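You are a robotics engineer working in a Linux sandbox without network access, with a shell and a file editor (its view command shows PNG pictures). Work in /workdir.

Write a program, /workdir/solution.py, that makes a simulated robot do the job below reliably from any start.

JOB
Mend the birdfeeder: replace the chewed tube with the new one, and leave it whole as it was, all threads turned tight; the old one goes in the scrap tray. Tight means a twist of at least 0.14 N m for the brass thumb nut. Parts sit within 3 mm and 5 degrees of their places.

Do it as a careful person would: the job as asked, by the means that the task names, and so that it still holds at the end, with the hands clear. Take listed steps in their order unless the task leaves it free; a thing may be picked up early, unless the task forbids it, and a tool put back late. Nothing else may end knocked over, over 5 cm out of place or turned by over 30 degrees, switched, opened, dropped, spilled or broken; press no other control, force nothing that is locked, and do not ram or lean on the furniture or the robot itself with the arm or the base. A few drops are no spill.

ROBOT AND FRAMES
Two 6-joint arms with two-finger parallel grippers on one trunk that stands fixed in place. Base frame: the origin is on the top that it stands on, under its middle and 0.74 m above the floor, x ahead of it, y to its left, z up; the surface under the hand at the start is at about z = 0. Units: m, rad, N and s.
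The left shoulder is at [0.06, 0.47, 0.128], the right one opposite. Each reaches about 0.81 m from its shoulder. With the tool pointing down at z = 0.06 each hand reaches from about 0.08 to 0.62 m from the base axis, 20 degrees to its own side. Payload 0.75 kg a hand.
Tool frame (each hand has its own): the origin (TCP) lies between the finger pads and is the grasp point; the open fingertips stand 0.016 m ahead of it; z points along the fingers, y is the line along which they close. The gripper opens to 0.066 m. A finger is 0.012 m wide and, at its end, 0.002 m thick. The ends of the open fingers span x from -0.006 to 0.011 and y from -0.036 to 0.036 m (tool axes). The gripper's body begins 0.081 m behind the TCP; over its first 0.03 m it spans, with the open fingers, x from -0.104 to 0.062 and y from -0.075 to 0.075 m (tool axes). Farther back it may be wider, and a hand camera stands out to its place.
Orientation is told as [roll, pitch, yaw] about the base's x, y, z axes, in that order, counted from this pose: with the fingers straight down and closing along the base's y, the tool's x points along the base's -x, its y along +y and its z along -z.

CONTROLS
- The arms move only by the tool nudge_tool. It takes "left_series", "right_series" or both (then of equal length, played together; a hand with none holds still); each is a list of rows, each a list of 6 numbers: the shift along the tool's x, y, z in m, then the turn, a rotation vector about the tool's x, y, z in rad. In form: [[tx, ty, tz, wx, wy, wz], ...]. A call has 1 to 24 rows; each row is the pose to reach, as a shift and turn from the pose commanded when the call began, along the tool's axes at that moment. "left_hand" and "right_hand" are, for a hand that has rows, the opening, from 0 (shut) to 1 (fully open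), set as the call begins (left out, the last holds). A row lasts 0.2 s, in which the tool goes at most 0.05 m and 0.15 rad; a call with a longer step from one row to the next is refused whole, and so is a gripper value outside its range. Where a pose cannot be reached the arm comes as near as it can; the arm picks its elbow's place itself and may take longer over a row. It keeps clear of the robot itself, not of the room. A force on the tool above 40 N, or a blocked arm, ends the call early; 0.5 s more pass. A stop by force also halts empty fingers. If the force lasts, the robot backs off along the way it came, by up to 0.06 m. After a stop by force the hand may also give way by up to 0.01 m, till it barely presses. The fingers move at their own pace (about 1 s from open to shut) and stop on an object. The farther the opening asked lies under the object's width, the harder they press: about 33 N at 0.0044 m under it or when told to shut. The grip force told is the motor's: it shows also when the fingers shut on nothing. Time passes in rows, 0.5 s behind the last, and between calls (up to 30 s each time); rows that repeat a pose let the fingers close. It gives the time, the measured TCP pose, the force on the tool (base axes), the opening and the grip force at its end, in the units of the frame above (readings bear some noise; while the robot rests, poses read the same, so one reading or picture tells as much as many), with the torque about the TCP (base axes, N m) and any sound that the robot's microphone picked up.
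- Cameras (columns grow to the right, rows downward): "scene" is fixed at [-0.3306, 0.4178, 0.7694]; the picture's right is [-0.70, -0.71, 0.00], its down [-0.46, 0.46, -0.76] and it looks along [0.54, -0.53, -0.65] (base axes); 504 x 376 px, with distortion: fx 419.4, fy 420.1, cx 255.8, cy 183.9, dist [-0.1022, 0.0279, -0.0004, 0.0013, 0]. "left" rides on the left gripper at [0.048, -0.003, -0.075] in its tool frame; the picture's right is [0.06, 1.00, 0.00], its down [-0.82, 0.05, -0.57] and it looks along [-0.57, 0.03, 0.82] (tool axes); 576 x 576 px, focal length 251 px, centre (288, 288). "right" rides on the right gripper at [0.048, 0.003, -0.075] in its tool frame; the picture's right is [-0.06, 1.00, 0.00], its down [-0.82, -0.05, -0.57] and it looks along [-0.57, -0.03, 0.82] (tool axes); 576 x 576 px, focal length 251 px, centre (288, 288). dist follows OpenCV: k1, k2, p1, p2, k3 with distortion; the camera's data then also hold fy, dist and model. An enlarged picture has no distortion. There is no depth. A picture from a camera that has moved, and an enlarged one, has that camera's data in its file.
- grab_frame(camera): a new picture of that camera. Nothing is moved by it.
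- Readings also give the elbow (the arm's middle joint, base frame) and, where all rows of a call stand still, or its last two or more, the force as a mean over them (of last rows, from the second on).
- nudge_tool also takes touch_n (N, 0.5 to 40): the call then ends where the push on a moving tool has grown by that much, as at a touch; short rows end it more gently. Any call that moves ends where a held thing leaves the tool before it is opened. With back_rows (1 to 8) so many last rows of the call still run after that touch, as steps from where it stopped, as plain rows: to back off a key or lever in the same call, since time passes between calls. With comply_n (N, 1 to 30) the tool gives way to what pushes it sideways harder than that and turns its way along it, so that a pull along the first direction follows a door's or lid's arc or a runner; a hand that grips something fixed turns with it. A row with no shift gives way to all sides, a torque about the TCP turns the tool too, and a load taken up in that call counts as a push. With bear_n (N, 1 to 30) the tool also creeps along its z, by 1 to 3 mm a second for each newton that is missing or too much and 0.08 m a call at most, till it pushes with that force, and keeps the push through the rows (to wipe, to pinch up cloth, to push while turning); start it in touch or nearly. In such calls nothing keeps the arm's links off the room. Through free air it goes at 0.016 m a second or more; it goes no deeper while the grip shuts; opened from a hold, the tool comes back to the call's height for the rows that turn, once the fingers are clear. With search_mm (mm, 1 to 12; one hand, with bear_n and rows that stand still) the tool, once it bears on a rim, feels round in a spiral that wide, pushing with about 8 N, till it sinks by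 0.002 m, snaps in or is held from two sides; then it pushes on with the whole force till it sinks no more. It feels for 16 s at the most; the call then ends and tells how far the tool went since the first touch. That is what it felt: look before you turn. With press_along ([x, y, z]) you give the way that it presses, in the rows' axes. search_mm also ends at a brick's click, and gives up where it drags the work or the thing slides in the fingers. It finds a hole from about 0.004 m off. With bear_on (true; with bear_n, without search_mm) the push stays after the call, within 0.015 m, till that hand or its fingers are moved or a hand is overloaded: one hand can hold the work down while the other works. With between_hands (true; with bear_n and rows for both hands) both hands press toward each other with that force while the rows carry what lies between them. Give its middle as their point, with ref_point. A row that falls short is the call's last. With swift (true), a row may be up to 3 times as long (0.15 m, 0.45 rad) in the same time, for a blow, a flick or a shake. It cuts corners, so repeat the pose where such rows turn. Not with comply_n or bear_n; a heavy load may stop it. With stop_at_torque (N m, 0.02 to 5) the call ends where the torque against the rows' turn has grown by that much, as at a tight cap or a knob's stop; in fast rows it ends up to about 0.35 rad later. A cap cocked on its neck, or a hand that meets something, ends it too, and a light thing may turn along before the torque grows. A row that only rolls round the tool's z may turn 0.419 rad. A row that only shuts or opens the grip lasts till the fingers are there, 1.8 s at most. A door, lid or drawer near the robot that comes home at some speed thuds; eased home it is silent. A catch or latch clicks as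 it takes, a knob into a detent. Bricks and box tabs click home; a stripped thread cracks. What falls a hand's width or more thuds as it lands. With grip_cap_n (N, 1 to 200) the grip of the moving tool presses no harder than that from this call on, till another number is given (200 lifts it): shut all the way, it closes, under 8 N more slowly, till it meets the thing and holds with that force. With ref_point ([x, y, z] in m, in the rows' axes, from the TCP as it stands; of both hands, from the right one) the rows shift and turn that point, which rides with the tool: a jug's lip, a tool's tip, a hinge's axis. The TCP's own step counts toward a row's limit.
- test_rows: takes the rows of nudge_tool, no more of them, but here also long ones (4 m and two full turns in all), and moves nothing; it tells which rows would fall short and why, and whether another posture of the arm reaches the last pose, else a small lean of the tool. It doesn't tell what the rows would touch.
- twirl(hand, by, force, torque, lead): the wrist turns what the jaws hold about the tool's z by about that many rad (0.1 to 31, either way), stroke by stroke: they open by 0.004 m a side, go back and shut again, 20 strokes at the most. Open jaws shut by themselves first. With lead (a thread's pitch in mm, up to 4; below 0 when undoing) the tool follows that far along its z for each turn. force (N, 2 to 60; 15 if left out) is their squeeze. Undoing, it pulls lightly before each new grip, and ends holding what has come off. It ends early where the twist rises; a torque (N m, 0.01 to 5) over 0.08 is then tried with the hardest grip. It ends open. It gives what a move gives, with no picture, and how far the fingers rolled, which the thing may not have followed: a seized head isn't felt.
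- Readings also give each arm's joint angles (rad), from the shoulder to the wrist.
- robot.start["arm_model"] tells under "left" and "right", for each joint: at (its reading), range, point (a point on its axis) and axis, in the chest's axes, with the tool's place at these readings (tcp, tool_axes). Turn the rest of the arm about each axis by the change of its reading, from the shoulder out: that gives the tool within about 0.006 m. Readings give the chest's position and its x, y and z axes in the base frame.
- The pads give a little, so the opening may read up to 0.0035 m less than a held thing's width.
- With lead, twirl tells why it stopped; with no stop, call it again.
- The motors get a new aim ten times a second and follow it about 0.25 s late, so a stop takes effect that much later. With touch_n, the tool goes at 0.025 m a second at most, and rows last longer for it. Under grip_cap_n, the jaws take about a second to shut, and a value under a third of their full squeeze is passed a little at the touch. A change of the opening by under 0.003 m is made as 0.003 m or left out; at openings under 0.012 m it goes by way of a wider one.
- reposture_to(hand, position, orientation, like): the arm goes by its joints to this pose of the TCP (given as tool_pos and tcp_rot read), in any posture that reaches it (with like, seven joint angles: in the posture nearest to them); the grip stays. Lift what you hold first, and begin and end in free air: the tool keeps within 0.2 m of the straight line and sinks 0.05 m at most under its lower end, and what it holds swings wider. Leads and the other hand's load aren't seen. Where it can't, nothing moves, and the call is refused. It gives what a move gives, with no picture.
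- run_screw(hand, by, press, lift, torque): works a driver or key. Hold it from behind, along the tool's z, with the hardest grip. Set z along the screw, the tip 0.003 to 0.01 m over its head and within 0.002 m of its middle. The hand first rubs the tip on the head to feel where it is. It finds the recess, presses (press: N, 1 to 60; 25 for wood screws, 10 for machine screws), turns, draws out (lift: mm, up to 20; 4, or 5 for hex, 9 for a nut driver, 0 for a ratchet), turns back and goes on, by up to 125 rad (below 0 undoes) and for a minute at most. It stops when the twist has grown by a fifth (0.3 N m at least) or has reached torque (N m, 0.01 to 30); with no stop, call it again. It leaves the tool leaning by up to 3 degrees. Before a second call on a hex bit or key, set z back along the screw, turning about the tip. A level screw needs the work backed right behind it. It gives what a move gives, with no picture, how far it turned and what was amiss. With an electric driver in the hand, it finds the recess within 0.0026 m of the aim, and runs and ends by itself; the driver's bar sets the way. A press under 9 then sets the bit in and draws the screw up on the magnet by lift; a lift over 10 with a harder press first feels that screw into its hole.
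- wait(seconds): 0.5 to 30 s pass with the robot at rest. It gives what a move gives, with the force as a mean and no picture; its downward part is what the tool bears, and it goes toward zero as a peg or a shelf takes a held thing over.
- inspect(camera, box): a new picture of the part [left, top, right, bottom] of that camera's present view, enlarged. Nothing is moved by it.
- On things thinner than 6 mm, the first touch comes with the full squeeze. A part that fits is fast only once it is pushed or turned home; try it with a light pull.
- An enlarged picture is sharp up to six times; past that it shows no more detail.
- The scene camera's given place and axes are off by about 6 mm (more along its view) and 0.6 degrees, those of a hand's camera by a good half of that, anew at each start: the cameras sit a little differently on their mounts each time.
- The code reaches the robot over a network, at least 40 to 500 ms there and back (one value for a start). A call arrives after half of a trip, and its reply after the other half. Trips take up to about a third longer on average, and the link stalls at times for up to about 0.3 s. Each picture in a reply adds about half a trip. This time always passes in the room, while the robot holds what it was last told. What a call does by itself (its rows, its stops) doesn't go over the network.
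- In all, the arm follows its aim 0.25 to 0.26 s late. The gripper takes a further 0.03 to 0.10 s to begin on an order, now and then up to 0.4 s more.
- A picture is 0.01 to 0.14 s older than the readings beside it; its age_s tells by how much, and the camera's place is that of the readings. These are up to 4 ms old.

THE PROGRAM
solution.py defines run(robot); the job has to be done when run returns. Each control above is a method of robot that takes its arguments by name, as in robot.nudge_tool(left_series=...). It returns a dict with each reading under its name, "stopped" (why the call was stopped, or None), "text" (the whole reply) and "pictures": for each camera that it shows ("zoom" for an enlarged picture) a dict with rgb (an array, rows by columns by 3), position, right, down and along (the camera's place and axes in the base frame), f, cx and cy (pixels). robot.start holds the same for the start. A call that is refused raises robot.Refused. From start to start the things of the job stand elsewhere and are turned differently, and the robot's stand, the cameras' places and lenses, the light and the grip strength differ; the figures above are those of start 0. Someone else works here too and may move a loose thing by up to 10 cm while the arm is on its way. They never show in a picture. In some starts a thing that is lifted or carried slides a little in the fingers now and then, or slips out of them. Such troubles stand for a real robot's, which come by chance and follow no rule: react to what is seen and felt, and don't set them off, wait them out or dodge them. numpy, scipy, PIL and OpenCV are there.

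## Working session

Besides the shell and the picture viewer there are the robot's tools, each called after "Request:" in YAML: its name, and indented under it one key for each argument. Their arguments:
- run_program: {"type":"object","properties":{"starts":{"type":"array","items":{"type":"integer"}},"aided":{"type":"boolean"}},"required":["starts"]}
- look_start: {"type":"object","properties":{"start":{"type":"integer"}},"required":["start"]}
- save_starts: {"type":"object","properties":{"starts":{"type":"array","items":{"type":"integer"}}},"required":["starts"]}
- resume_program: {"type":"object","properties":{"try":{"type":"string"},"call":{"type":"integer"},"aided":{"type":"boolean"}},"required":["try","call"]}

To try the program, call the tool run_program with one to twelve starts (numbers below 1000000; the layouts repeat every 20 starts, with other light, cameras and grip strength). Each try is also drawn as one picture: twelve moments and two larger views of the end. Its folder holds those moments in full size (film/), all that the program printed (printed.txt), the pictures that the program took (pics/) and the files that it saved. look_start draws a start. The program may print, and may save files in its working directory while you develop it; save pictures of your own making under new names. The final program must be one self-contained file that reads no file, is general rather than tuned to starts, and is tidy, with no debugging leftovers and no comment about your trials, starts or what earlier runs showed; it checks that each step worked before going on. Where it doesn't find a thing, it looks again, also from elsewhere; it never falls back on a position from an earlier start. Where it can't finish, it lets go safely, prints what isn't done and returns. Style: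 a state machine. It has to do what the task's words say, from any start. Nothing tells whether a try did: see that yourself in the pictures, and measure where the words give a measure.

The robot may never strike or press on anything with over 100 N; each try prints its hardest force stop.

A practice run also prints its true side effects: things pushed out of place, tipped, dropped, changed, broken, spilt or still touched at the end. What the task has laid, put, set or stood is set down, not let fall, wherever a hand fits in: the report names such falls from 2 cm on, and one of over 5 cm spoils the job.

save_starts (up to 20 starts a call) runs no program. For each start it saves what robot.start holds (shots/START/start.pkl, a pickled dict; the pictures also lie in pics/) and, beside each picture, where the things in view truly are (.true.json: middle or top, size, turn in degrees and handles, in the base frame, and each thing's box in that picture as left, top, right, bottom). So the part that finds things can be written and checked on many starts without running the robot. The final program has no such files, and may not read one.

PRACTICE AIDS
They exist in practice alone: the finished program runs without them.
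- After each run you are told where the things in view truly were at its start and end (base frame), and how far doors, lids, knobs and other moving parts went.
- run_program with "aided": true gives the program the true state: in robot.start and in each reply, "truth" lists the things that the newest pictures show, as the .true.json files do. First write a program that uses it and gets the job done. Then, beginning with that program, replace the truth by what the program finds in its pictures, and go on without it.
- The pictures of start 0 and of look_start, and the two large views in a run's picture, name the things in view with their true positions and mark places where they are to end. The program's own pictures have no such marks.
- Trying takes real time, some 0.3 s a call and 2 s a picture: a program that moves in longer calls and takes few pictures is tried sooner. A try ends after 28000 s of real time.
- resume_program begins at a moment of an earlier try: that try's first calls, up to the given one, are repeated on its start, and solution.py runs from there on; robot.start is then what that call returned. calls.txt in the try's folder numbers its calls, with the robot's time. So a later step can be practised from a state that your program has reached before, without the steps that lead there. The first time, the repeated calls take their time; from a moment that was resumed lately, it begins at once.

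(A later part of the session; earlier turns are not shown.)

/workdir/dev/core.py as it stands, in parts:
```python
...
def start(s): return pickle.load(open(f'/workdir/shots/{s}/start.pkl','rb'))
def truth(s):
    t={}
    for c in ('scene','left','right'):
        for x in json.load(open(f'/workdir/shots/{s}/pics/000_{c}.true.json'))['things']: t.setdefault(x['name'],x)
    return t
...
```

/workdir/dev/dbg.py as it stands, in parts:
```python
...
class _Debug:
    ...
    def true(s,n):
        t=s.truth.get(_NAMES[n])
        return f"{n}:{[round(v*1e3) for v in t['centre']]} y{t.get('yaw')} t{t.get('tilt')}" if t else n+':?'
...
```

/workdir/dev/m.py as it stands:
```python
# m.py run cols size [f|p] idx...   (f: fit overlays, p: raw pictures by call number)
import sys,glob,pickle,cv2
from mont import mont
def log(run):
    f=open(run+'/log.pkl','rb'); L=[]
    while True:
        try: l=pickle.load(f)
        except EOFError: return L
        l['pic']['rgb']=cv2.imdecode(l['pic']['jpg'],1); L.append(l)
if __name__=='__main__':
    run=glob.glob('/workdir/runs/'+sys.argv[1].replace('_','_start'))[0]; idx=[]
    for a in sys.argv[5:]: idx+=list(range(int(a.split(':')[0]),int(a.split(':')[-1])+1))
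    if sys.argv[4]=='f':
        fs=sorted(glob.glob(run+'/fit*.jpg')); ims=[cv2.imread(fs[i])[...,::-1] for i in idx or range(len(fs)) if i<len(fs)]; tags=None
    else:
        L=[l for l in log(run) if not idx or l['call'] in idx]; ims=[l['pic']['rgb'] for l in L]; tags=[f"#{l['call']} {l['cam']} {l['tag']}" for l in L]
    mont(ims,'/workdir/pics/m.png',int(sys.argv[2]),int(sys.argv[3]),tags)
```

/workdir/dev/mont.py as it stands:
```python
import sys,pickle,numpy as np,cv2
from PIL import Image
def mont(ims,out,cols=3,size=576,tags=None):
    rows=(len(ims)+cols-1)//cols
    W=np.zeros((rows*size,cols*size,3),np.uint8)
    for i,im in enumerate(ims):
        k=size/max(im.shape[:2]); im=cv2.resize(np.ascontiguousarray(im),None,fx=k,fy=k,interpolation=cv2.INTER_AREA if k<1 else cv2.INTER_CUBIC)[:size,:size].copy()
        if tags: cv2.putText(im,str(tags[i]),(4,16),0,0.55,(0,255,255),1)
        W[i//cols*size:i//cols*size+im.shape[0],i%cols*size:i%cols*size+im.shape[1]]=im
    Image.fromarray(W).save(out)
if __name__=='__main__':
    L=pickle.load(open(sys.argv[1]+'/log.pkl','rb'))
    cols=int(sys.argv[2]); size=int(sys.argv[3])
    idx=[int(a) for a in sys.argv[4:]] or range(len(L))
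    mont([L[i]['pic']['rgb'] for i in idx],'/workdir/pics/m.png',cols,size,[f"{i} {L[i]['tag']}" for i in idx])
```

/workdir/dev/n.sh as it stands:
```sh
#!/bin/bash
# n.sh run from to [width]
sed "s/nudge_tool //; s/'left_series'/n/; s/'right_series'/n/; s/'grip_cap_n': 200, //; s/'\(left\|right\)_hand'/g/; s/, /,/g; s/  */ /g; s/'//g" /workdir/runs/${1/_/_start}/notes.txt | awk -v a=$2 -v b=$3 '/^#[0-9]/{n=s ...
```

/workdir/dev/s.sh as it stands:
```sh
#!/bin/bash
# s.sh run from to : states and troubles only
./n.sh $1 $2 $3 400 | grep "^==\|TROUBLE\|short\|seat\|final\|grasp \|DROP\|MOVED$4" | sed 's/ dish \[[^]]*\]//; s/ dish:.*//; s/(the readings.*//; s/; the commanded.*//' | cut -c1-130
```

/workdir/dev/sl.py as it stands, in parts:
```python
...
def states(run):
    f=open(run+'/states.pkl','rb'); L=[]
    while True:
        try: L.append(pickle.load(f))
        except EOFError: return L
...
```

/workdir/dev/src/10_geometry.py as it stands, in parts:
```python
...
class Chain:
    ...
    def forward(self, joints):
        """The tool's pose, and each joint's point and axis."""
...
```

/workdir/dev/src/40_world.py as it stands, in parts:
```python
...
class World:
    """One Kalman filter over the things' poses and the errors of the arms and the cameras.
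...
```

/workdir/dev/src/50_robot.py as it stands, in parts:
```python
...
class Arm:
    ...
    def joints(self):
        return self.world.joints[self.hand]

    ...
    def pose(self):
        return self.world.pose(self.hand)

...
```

```bash
cd /workdir/dev; for s in 100 101 104 106; do echo "--- $s"; cat ../runs/022_start$s/printed.txt | cut -c1-150 | awk '!seen[$0]++' | head -20; done; cat core.py sl.py; python3 - <<'E'
import json,glob
for f in sorted(glob.glob('/workdir/shots/0/pics/*scene*.true.json')):
    d=json.load(open(f))
    for t in (d if isinstance(d,list) else d.get('things',d)): print({k:t[k] for k in t if k in('name','centre','top','size','yaw')})
E
```

```text
--- 100
DROP None 0.12 nut:[198, 112, 13] y123.0 t90
CARRY: left the tool
DROP tray 0.00 old:[149, 26, 66] y-88.0 t0
LIFT: the left hand was stopped: stopped in row 8 (left hand): the held thing left the tool; the commanded pose is now the measured one
REACH: the left hand was stopped: stopped in row 4 (left hand): the force on the tool passed its limit at 45 N (the readings are from after the stop);
REACH: the left hand was stopped: stopped in row 9 (left hand): the force on the tool passed its limit at 51 N (the readings are from after the stop);
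REACH: the left hand was stopped: stopped in row 9 (left hand): the force on the tool passed its limit at 45 N (the readings are from after the stop);
REACH: the left hand was stopped: stopped in row 9 (left hand): the force on the tool passed its limit at 49 N (the readings are from after the stop);
REACH: the left hand was stopped: stopped in row 9 (left hand): the force on the tool passed its limit at 44 N (the readings are from after the stop);
REACH: the left hand was stopped: stopped in row 9 (left hand): the force on the tool passed its limit at 43 N (the readings are from after the stop);
REACH: the left hand was stopped: stopped in row 9 (left hand): the force on the tool passed its limit at 42 N (the readings are from after the stop);
REACH: the left hand was stopped: stopped in row 9 (left hand): the force on the tool passed its limit at 58 N (the readings are from after the stop);
REACH: the left hand was stopped: stopped in row 9 (left hand): the force on the tool passed its limit at 48 N (the readings are from after the stop);
REACH: the left hand was stopped: stopped in row 9 (left hand): the force on the tool passed its limit at 62 N (the readings are from after the stop);
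WITHDRAW: the left hand cannot reach its goal
Not done: the thumb nut is not in its place; the thumb nut is not tight
--- 101
DROP dish 0.25 roof:[230, 322, 27] y100.0 t144
CARRY: left the tool
SEARCH: the roof cannot be found
Not done: the roof is not in its place; the thumb nut is not in its place; the thumb nut is not tight
--- 104
MOVED nut:[217, -301, 19] y-124.0 t0
DROP None 0.15 roof:[253, -239, 27] y-43.0 t144
CARRY: left the tool
SEARCH: the roof cannot be found
Not done: the chewed tube is not in its place; the new tube is not in its place; the roof is not in its place; the thumb nut is not in its place; the 
--- 106
DROP None 0.34 nut:[207, 129, 13] y145.0 t90
CARRY: left the tool
DROP None 0.47 roof:[209, 198, 136] y-62.0 t0
SEARCH: the roof cannot be found
Not done: the chewed tube is not in its place; the new tube is not in its place; the roof is not in its place; the thumb nut is not in its place; the 
import glob as _g
for _f in sorted(_g.glob('/workdir/dev/src/*.py'))+['/workdir/dev/dbg.py']: exec(compile(open(_f).read(),_f,'exec'))
from mont import mont
import json,time,sys
def start(s): return pickle.load(open(f'/workdir/shots/{s}/start.pkl','rb'))
def truth(s):
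    t={}
    for c in ('scene','left','right'):
        for x in json.load(open(f'/workdir/shots/{s}/pics/000_{c}.true.json'))['things']: t.setdefault(x['name'],x)
    return t
def show(idx=None,cols=4,size=480):
    idx=range(len(DEBUG.ims)) if idx is None else idx
    mont([DEBUG.ims[i] for i in idx],'/workdir/pics/m.png',cols,size,[DEBUG.tags[i] for i in idx])
import m as _m, functools, copy
@functools.cache
def log(run): return {l['call']:l for l in _m.log('/workdir/runs/'+run.replace('_','_start'))}
def at(run,call):
    l=log(run)[call]; w=World(start(int(run.split('_')[1])%20)); vars(w).update(copy.deepcopy(l['world']))
    return w,w.picture(l['cam'],l['pic']),{t['name']:t for t in l['truth'] or []}
NAMES=_NAMES
from core import *
import glob
def states(run):
    f=open(run+'/states.pkl','rb'); L=[]
    while True:
        try: L.append(pickle.load(f))
        except EOFError: return L
if __name__=='__main__':
  for run in sorted(glob.glob('/workdir/runs/01[346]_*')):
    out=[]
    for s in states(run):
        w=s['world']; t=s['job']['thing']
        if t and w['holder'].get(t) in HANDS and s['state'] in('RELEASE','SCREW_ON'):
            x=w['x'][w['block'][t]]
            if norm(x[:3])>.004 or norm(x[3:5])>3*DEG: out.append(f"{t}>{s['job']['target']} {np.round(x[:3]*1e3,1)} {np.round(x[3:5]/DEG,1)}")
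    if out: print(run[-12:],out)
  c=World(start(0)).chains['left']; print(c.limits.T); print(c.axes); print(c.points)
{'name': 'new tube', 'centre': [0.173, 0.26, 0.06], 'size': [0.122, 0.056, 0.12], 'yaw': -116.0}
{'name': 'feeder roof', 'centre': [0.15, 0.03, 0.142], 'size': [0.13, 0.13, 0.046], 'yaw': -90.0}
{'name': 'brass thumb nut', 'centre': [0.15, 0.03, 0.184], 'size': [0.026, 0.026, 0.038], 'yaw': -90.0}
{'name': 'chewed tube', 'centre': [0.15, 0.03, 0.066], 'size': [0.122, 0.056, 0.12], 'yaw': -90.0}
{'name': 'scrap', 'top': [0.15, -0.24, 0.004], 'size': [0.164, 0.174], 'yaw': -90.0}
{'name': 'bird seed carton', 'centre': [0.53, 0.4, 0.095], 'size': [0.13, 0.07, 0.19], 'yaw': -78.0}
{'name': 'feeder dish', 'centre': [0.15, 0.03, 0.086], 'size': [0.156, 0.156, 0.171], 'yaw': -90.0}
{'name': 'feeder leaflet', 'centre': [0.462, -0.042, 0.133], 'size': [0.42, 0.193, 0.265], 'yaw': -73.0}
{'name': 'scrap tray', 'centre': [0.15, -0.24, 0.02], 'size': [0.17, 0.18, 0.04], 'yaw': -90.0}
```

View /workdir/start0/pics/000_scene.png

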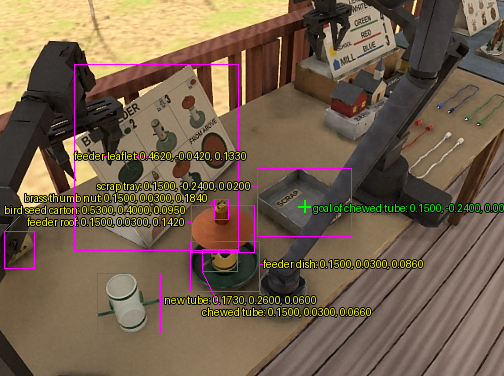

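```bash
cd /workdir/dev; ./s.sh 022_100 100 330 | head -48; ls ../runs/022_start100 | grep -v fit; ls ../runs/022_start100/film
```

```text
== LIFT nut >None c142 t309 est [143.6 28.3 188.2] y-0 t0.5 nut:[149,27,188] y-91.0 t0
== CARRY nut >None c145 t311 est [143.7 26. 206.1] y-0 t0.7 nut:[150,25,206] y-91.0 t0
DROP None 0.12 nut:[198,112,13] y123.0 t90
TROUBLE left the tool
== RECOVER nut >None c150 t322 est [179.1 101.4 205.5] y-11 t0.2 nut:[198,112,13] y123.0 t90
== SEARCH nut >None c153 t329 est [180.2 103. 19. ] y0 t0.0 nut:[198,112,13] y123.0 t90
== CHOOSE nut >None c163 t350 est [192. 111.9 13.3] y122 t92.3 nut:[198,112,13] y123.0 t90
 grasp left 0.150 [-0. 0. 4.3]
== REACH roof >None c163 t350 est [143.3 28. 142.1] y-0 t0.0 roof:[149,26,142] y-88.0 t0
== GRASP roof >None c170 t362 est [143.1 26.9 141.9] y0 t0.1 roof:[149,26,142] y-88.0 t0
== LIFT roof >None c175 t372 est [143.2 26.8 141.9] y0 t0.1 roof:[149,26,142] y-88.0 t0
== CARRY roof >None c178 t375 est [143.6 26.9 209.3] y0 t0.2 roof:[150,26,209] y-88.0 t0
== LOWER roof >None c180 t382 est [288.9 390.8 209.5] y60 t0.1 roof:[292,391,209] y-28.0 t0
 short 0.032
== RELEASE roof >None c183 t388 est [291.8 388.7 23. ] y60 t0.5 roof:[294,389,23] y-29.0 t0
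== CHOOSE roof >None c187 t393 est [291.3 388.7 23.4] y60 t0.0 roof:[294,389,23] y-30.0 t0
 grasp right 5.992 [20.1 1.4 26.7]
== REACH old >tray c187 t393 est [143.2 27.2 65.8] y92 t0.0 old:[149,26,66] y-88.0 t0
== GRASP old >tray c194 t406 est [144.8 27. 66. ] y92 t0.1 old:[149,26,66] y-88.0 t0
== LIFT old >tray c198 t414 est [145.5 26.8 65.9] y92 t0.1 old:[150,27,66] y-88.0 t0
== CARRY old >tray c201 t419 est [146.6 26.2 248.3] y92 t0.4 old:[150,26,249] y-88.0 t0
DROP tray 0.00 old:[149,26,66] y-88.0 t0
TROUBLE left the tool
== RECOVER old >tray c206 t428 est [146.1 -13.3 244.1] y92 t0.6 old:[149,26,66] y-88.0 t0
== SEARCH old >tray c209 t435 est [145.6 -11.5 60. ] y0 t0.0 old:[149,26,66] y-88.0 t0
== CHOOSE old >tray c218 t464 est [144.8 27.2 67. ] y-88 t0.1 old:[149,26,66] y-88.0 t0
 grasp right 5.692 [20.2 1.4 26.4]
== REACH old >tray c218 t464 est [144.8 27.2 67. ] y-88 t0.1 old:[149,26,66] y-88.0 t0
== GRASP old >tray c225 t476 est [145.6 26.4 66. ] y-87 t0.0 old:[149,26,66] y-88.0 t0
== LIFT old >tray c229 t484 est [145.7 26.1 66.1] y-87 t0.1 old:[149,26,66] y-88.0 t0
== CARRY old >tray c232 t488 est [146.5 25.1 249.9] y-88 t0.4 old:[150,25,250] y-88.0 t0
== LOWER old >tray c235 t494 est [ 146.7 -238.3 249.2] y-135 t0.4 old:[150,-238,249] y-135.0 t1
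 short 0.467
== RELEASE old >tray c238 t500 est [ 147.7 -236.4 64.1] y-135 t1.2 old:[151,-237,64] y-135.0 t0
== CHOOSE old >tray c242 t505 est [ 147.5 -235.5 64.2] y-135 t0.0 old:[151,-235,64] y-135.0 t0
 grasp left 16.392 [-57.6 20.7 -68.4]
== REACH nut >None c242 t505 est [194. 112.3 13.3] y123 t92.2 nut:[198,112,13] y123.0 t90
== GRASP nut >None c247 t519 est [196.6 113.1 13.9] y123 t92.2 nut:[198,112,13] y123.0 t90
== LIFT nut >None c252 t530 est [197.2 113.5 13.7] y123 t92.1 nut:[198,112,13] y124.0 t90
== CARRY nut >None c254 t535 est [197.5 115.3 198.4] y123 t91.2 nut:[198,113,197] y123.0 t90
== LOWER nut >None c257 t543 est [279.1 549.5 206.3] y-105 t0.6 nut:[280,548,205] y-121.0 t1
 short 1.553
== RELEASE nut >None c260 t549 est [280.2 549.7 20.5] y-105 t0.3 nut:[281,549,19] y-121.0 t0
== CHOOSE nut >None c264 t554 est [279.8 549.6 19.7] y-105 t0.0 nut:[281,549,19] y-121.0 t0
 grasp left 3.261 [ -0.2 1.1 -38.3]
== REACH new >dish c264 t554 est [169.2 260.5 60.3] y64 t1.1 new:[173,260,60] y-116.0 t0
== GRASP new >dish c269 t565 est [169.7 260.2 59.8] y63 t0.8 new:[173,260,60] y-116.0 t0
== LIFT new >dish c273 t574 est [170.1 260.4 60.1] y64 t0.7 new:[172,260,60] y-116.0 t1
calls.txt
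film
film.png
log.pkl
notes.txt
pics
printed.txt
solution.py
states.pkl
00_0s.png
01_21s.png
02_96s.png
03_127s.png
04_180s.png
05_228s.png
06_315s.png
07_360s.png
08_468s.png
09_579s.png
10_748s.png
11_800s.png
```

```bash
cd /workdir/dev; for s in 102 103 108 110 114 119; do echo "--- $s"; cat ../runs/022_start$s/printed.txt | cut -c1-130 | head -12; done; grep -h "   grasp" ../runs/022_start{102,103,108,110,114,119}/notes.txt | awk '$3>2' | head -30
```

```text
--- 102
DROP dish 0.28 nut:[241, 287, 19] y163.0 t0
CARRY: left the tool
   twists [0.24, 0.26, 0.24, 0.24, 0.2, 0.31]
   twists [0.2, 0.23, 0.23, 0.19, 0.1, 0.29]
   twists [0.22, 0.24, 0.26]
The feeder is mended.
--- 103
DROP None 0.17 nut:[212, 271, 19] y-124.0 t0
CARRY: left the tool
DROP tray 0.56 old:[150, -120, 60] y-116.0 t0
CARRY: left the tool
   twists [0.25, 0.3, 0.39]
The feeder is mended.
--- 108
DROP None 0.56 nut:[235, 134, 13] y-113.0 t90
CARRY: left the tool
DROP tray 0.40 old:[132, -175, 64] y103.0 t180
CARRY: left the tool
   twists [-0.04, 0.11, 0.17, 0.21, 0.23, 0.3]
   twists [0.21, 0.13, 0.06, 0.07, 0.09, 0.1]
   twists [0.31, 0.27]
The feeder is mended.
--- 110
DROP None 0.46 roof:[250, 278, 23] y-69.0 t0
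CARRY: left the tool
DROP dish 0.64 new:[51, 115, 27] y160.0 t90
CARRY: left the tool
LOWER: the left hand was stopped: stopped in row 5 (left hand): the arm was blocked (hand on something outside); the commanded pos
LIFT: the left hand was stopped: stopped in row 8 (left hand): the held thing left the tool; the commanded pose is now the measure
REACH: the roof is not where it was
CARRY: the left hand was stopped: stopped in row 4 (left hand): the held thing left the tool; the commanded pose is now the measur
SEAT: the thumb nut did not go into its place
   twists [0.24, 0.3, 0.35]
The feeder is mended.
--- 114
MOVED nut:[275, 389, 19] y179.0 t0
DROP dish 0.25 new:[119, 168, 60] y65.0 t0
CARRY: left the tool
DROP dish 0.07 roof:[288, 451, 26] y-26.0 t8
CARRY: left the tool
REACH: the thumb nut is not where it was
   twists [0.09, 0.14, 0.24, 0.26, 0.3]
The feeder is mended.
--- 119
MOVED nut:[333, -414, 19] y-81.0 t0
DROP None 0.53 roof:[184, -277, 23] y104.0 t0
CARRY: left the tool
DROP dish 0.23 roof:[196, -227, 23] y107.0 t0
CARRY: left the tool
REACH: the thumb nut is not where it was
   twists [0.2, 0.24, 0.23, 0.33, 0.33]
The feeder is mended.
   grasp right 6.185 [20.2  1.  27.1]
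   grasp left 5.245 [-0.3  0.1 38.1]
   grasp right 6.076 [20.1  1.  25.5]
   grasp left 2.912 [ 0.   0.1 17.8]
   grasp right 7.561 [30.2  1.8 23.9]
   grasp left 22.080 [24.5 25.2 39.2]
   grasp left 3.962 [-0.6 -0.2 13.4]
   grasp right 6.266 [20.  -1.6 10.4]
   grasp left 6.942 [-0.1 -0.2 49.7]
   grasp left inf False
   grasp left 12.090 [  4.4  27.9 155. ]
   grasp left 18.427 [  1.4 -10.2  -0.9]
   grasp left 2.545 [0.  0.  4.5]
   grasp right 6.349 [20.  -1.5 12.2]
   grasp left 3.028 [ -0.1   0.1 -31.2]
   grasp left 2.926 [-0.6  0.3 -7.9]
   grasp right 2.310 [ 0.   0.  -2.9]
   grasp left 6.150 [-19.9  -2.3  -8.8]
   grasp right 5.178 [10.1 -3.7 43.4]
   grasp right 4.509 [ -2.5  -2.1 107.8]
```

```bash
cd /workdir/dev; ./s.sh 022_100 300 400 | grep -v "roof\|new" | head -32
```

```text
 grasp left 0.519 [ -0. 0. -19.8]
== REACH nut >dish c328 t671 est [279.6 549.3 19.8] y-105 t0.0 nut:[281,549,19] y-121.0 t0
== GRASP nut >dish c333 t682 est [278.9 549.2 20.4] y-105 t0.0 nut:[281,549,19] y-121.0 t0
== LIFT nut >dish c337 t690 est [279. 549.8 20.3] y-105 t0.0 nut:[281,548,19] y-121.0 t0
TROUBLE the left hand was stopped: stopped in row 8 (left hand): the held thing left the tool
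== RECOVER nut >dish c338 t693 est [278.2 550. 109. ] y-105 t0.2 nut:[252,607,13] y-30.0 t90
== SEARCH nut >dish c341 t700 est [279.4 549.7 19. ] y0 t0.0 nut:[252,607,13] y-30.0 t90
== CHOOSE nut >dish c351 t723 est [251.8 606.8 11.7] y150 t89.6 nut:[252,607,13] y-30.0 t90
 grasp left 22.588 [-25.3 24. 25.3]
== REACH nut >None c351 t723 est [251.8 606.8 11.7] y150 t89.6 nut:[252,607,13] y-30.0 t90
TROUBLE the left hand was stopped: stopped in row 4 (left hand): the force on the tool passed its limit at 45 N 
== RECOVER nut >None c353 t730 est [251.8 606.8 11.7] y150 t89.6 nut:[252,607,13] y-30.0 t90
== CHOOSE nut >None c355 t733 est [251.8 606.8 11.7] y150 t89.6 nut:[252,607,13] y-30.0 t90
 grasp left 22.588 [-25.3 24. 25.3]
== REACH nut >None c355 t733 est [251.8 606.8 11.7] y150 t89.6 nut:[252,607,13] y-30.0 t90
TROUBLE the left hand was stopped: stopped in row 9 (left hand): the force on the tool passed its limit at 51 N 
== RECOVER nut >None c356 t736 est [251.8 606.8 11.7] y150 t89.6 nut:[252,607,13] y-30.0 t90
== CHOOSE nut >None c358 t739 est [251.8 606.8 11.7] y150 t89.6 nut:[252,607,13] y-30.0 t90
 grasp left 22.588 [-25.3 24. 25.3]
== REACH nut >None c358 t739 est [251.8 606.8 11.7] y150 t89.6 nut:[252,607,13] y-30.0 t90
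TROUBLE the left hand was stopped: stopped in row 9 (left hand): the force on the tool passed its limit at 51 N 
== RECOVER nut >None c359 t742 est [251.8 606.8 11.7] y150 t89.6 nut:[252,607,13] y-30.0 t90
== CHOOSE nut >None c361 t746 est [251.8 606.8 11.7] y150 t89.6 nut:[252,607,13] y-30.0 t90
 grasp left 22.588 [-25.3 24. 25.3]
== REACH nut >None c361 t746 est [251.8 606.8 11.7] y150 t89.6 nut:[252,607,13] y-30.0 t90
TROUBLE the left hand was stopped: stopped in row 9 (left hand): the force on the tool passed its limit at 45 N 
== RECOVER nut >None c362 t748 est [251.8 606.8 11.7] y150 t89.6 nut:[252,607,13] y-30.0 t90
== CHOOSE nut >None c364 t752 est [251.8 606.8 11.7] y150 t89.6 nut:[252,607,13] y-30.0 t90
 grasp left 22.588 [-25.3 24. 25.3]
== REACH nut >None c364 t752 est [251.8 606.8 11.7] y150 t89.6 nut:[252,607,13] y-30.0 t90
TROUBLE the left hand was stopped: stopped in row 9 (left hand): the force on the tool passed its limit at 49 N 
== RECOVER nut >None c365 t755 est [251.8 606.8 11.7] y150 t89.6 nut:[252,607,13] y-30.0 t90
```

View /workdir/runs/022_start100/film/11_800s.png

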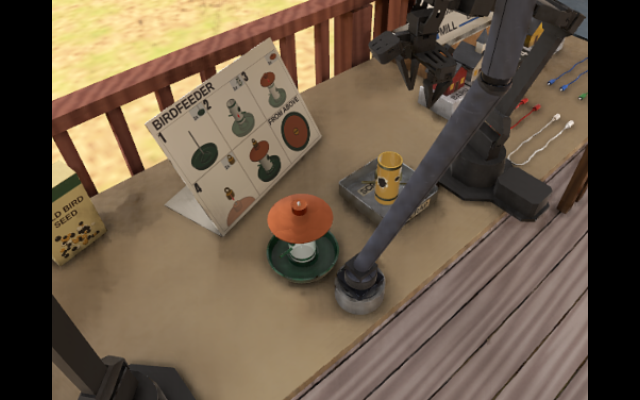

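```bash
cd /workdir/dev; grep -n "blocked" ../runs/022_start110/notes.txt | cut -c1-200 | head -2; python3 - <<'E'
from core import *
from sl import states
for run,want in (('022_start110',('LOWER','RECOVER','GRASP')),('022_start100',('RECOVER',))):
  n=0
  for s in states('/workdir/runs/'+run):
    if s['state'] in want and s['job']['thing']==('new' if '110' in run else 'nut') and n<9:
        n+=1
        w=World(start(int(run[-3:])%20)); vars(w).update(s['world']); P=w.pose('left'); pts=w.chains['left'].forward(w.joints['left'])[1]
        print(s['state'],s['call'],np.round(P[:3,3]*1e3),'z',np.round(P[:3,2],2),'x',np.round(P[:3,0],2),'wrist',np.round(pts[4]*1e3),'elbow',np.round(pts[2]*1e3))
  print({k:(v['centre'],v['yaw']) for k,v in truth(int(run[-3:])%20).items() if 'leaf' in k or 'carton' in k})
E
```

```text
546:#280 t555.7 nudge_tool left {'left_series': 9} p [298.1 501.7 213.3] roll 0.775 F [0.0, -2.0, 0.0] T [0.24, 0.13, 0.12] gap 53.3 32.600 STOP stopped in row 5 (left hand): the arm was blocked (hand
547:      text: the left wrist leant on something, up to 52 N | hardest press of base, trunk or arm so far: 52 N | stops so far: 1 | stopped in row 5 (left hand): the arm was blocked (hand on somethin
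GRASP 216 [111. 316. 144.] z [ 0.  0. -1.] x [-0.94  0.34 -0.  ] wrist [113. 319. 343.] elbow [ 16. 596. 403.]
RECOVER 226 [140.  92. 293.] z [ 0.   -0.01 -1.  ] x [-0.27  0.96 -0.01] wrist [149.  98. 495.] elbow [ 82. 381. 420.]
GRASP 248 [37. 82. 69.] z [ 0.03 -0.39 -0.92] x [-0.38 -0.86  0.35] wrist [ 39. 160. 255.] elbow [ 56. 406. 427.]
LOWER 258 [262. 497. 292.] z [-0.34 -0.04 -0.94] x [-0.93 -0.13  0.34] wrist [326. 512. 481.] elbow [ 33. 466. 433.]
GRASP 269 [259. 501.  69.] z [ 0.17  0.01 -0.99] x [-0.98 -0.13 -0.16] wrist [224. 504. 266.] elbow [-28. 452. 420.]
LOWER 279 [299. 502. 285.] z [ 0.51 -0.84 -0.18] x [ 0.1  -0.16  0.98] wrist [191. 672. 323.] elbow [ 39. 437. 431.]
RECOVER 280 [298. 502. 213.] z [ 0.5  -0.84 -0.22] x [ 0.04 -0.23  0.97] wrist [193. 672. 258.] elbow [ 60. 469. 434.]
LOWER 284 [371. 454. 288.] z [ 0.01 -0.99 -0.17] x [ 0.   -0.17  0.99] wrist [361. 658. 324.] elbow [121. 508. 425.]
GRASP 296 [378. 448. 146.] z [ 0.   -0.01 -1.  ] x [-1.   -0.02 -0.  ] wrist [376. 458. 346.] elbow [ 89. 469. 433.]
{'feeder leaflet': ([0.429, 0.024, 0.133], -80.0), 'bird seed carton': ([0.53, 0.4, 0.095], -78.0)}
RECOVER 150 [180. 103. 209.] z [-0.01 -0.02 -1.  ] x [-0.46 -0.89  0.02] wrist [187. 111. 409.] elbow [ 87. 393. 423.]
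RECOVER 338 [279. 550. 113.] z [-0. -0. -1.] x [-1. -0.  0.] wrist [278. 552. 312.] elbow [ 20. 455. 431.]
RECOVER 353 [252. 606. 205.] z [-0.28 -0.46 -0.84] x [-0.41 -0.74  0.54] wrist [302. 700. 372.] elbow [ 89. 497. 431.]
RECOVER 356 [252. 606. 205.] z [-0.28 -0.46 -0.84] x [-0.41 -0.74  0.54] wrist [303. 700. 372.] elbow [ 89. 498. 431.]
RECOVER 359 [253. 605. 205.] z [-0.27 -0.46 -0.84] x [-0.41 -0.74  0.54] wrist [303. 700. 372.] elbow [ 90. 498. 431.]
RECOVER 362 [253. 606. 206.] z [-0.27 -0.47 -0.84] x [-0.4  -0.74  0.54] wrist [303. 702. 372.] elbow [ 90. 499. 431.]
RECOVER 365 [252. 605. 205.] z [-0.28 -0.46 -0.84] x [-0.41 -0.73  0.54] wrist [303. 699. 372.] elbow [ 89. 497. 431.]
RECOVER 368 [253. 606. 206.] z [-0.28 -0.47 -0.84] x [-0.41 -0.73  0.55] wrist [304. 702. 373.] elbow [ 91. 499. 431.]
RECOVER 371 [253. 606. 205.] z [-0.28 -0.47 -0.84] x [-0.41 -0.73  0.54] wrist [304. 701. 372.] elbow [ 90. 499. 431.]
{'bird seed carton': ([0.53, 0.4, 0.095], -78.0), 'feeder leaflet': ([0.462, -0.042, 0.133], -73.0)}
```

```bash
cd /workdir/dev; python3 g3.py > g3_before.txt; cat g3_before.txt
```

```text
 0 6 | nut [29 38] t0 r6 c6 | roof [30 50] t0 r-7 c7 path12 | new t0 r-40 c12
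 1 6 | nut [29 43] t0 r-5 c4 | roof [30 55] t0 r-3 c5 path12 | new t0 r-44 c7
10 6 | nut [28 37] t0 r-6 c2 | roof [30 49] t0 r-5 c7 path9 | new t0 r-42 c15
19 6 | nut [ 27 -54] t0 r-4 c32 | roof [ 27 -39] t0 r-9 c20 path24 | new t0 r-13 c20
 2 6 | nut [28 39] t0 r5 c2 | roof [30 51] t0 r5 c5 path11 | new t0 r-67 c12
 3 6 | nut [28 39] t0 r5 c7 | roof [30 51] t0 r5 c5 path12 | new t0 r1 c4
 4 6 | nut [ 24 -36] t0 r1 c29 | roof [ 27 -55] t0 r-110 c31 path23 | new t0 r7 c16
 5 6 | nut [29 51] t0 r5 c6 | roof [29 39] t0 r4 c6 path12 | new t0 r-68 c11
 6 6 | nut [29 37] t0 r-7 c5 | roof [30 50] t0 r-7 c7 path10 | new t0 r17 c4
 7 6 | nut [28 52] t0 r2 c7 | roof [32 41] t0 r-2 c3 path10 | new t0 r-29 c8
 8 6 | nut [24 31] t0 r-3 c4 | roof [30 49] t0 r-5 c7 path12 | new t0 r86 c17
 9 6 | nut [28 38] t0 r7 c3 | roof [30 50] t0 r-7 c7 path12 | new t0 r61 c13
12 6 | nut [28 36] t0 r-3 c6 | roof [30 49] t0 r-5 c7 path9 | new t0 r-65 c12
13 6 | nut [29 36] t0 r-4 c6 | roof [30 49] t0 r-5 c7 path12 | new t0 r12 c12
14 6 | nut [25 32] t0 r-7 c6 | roof [30 49] t0 r-5 c7 path9 | new t0 r-33 c13
15 6 | nut [29 41] t0 r-0 c1 | roof [29 53] t0 r0 c5 path11 | new t0 r7 c17
16 6 | nut [27 33] t0 r4 c7 | roof [30 46] t0 r2 c7 path12 | new t0 r42 c10
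17 6 | nut [27 37] t0 r10 c2 | roof [30 48] t0 r-2 c7 path7 | new t0 r-38 c11
18 6 | nut [22 30] t0 r2 c5 | roof [29 40] t0 r2 c6 path10 | new t0 r-17 c18
23 6 | nut [28 39] t0 r5 c7 | roof [30 51] t0 r5 c5 path12 | new t0 r16 c5
31 6 | nut [21 28] t0 r7 c8 | roof [29 38] t0 r6 c5 path11 | new t0 r55 c14
39 6 | nut [ 13 -25] t0 r-3 c10 | roof [ 26 -36] t0 r-1 c17 path25 | new t10 r-92 c11
43 6 | nut [29 51] t0 r5 c6 | roof [29 39] t0 r4 c6 path14 | new t0 r2 c4
59 6 | nut [ 13 -26] t0 r-3 c11 | roof [ 26 -36] t0 r-1 c17 path25 | new t10 r-79 c11
```

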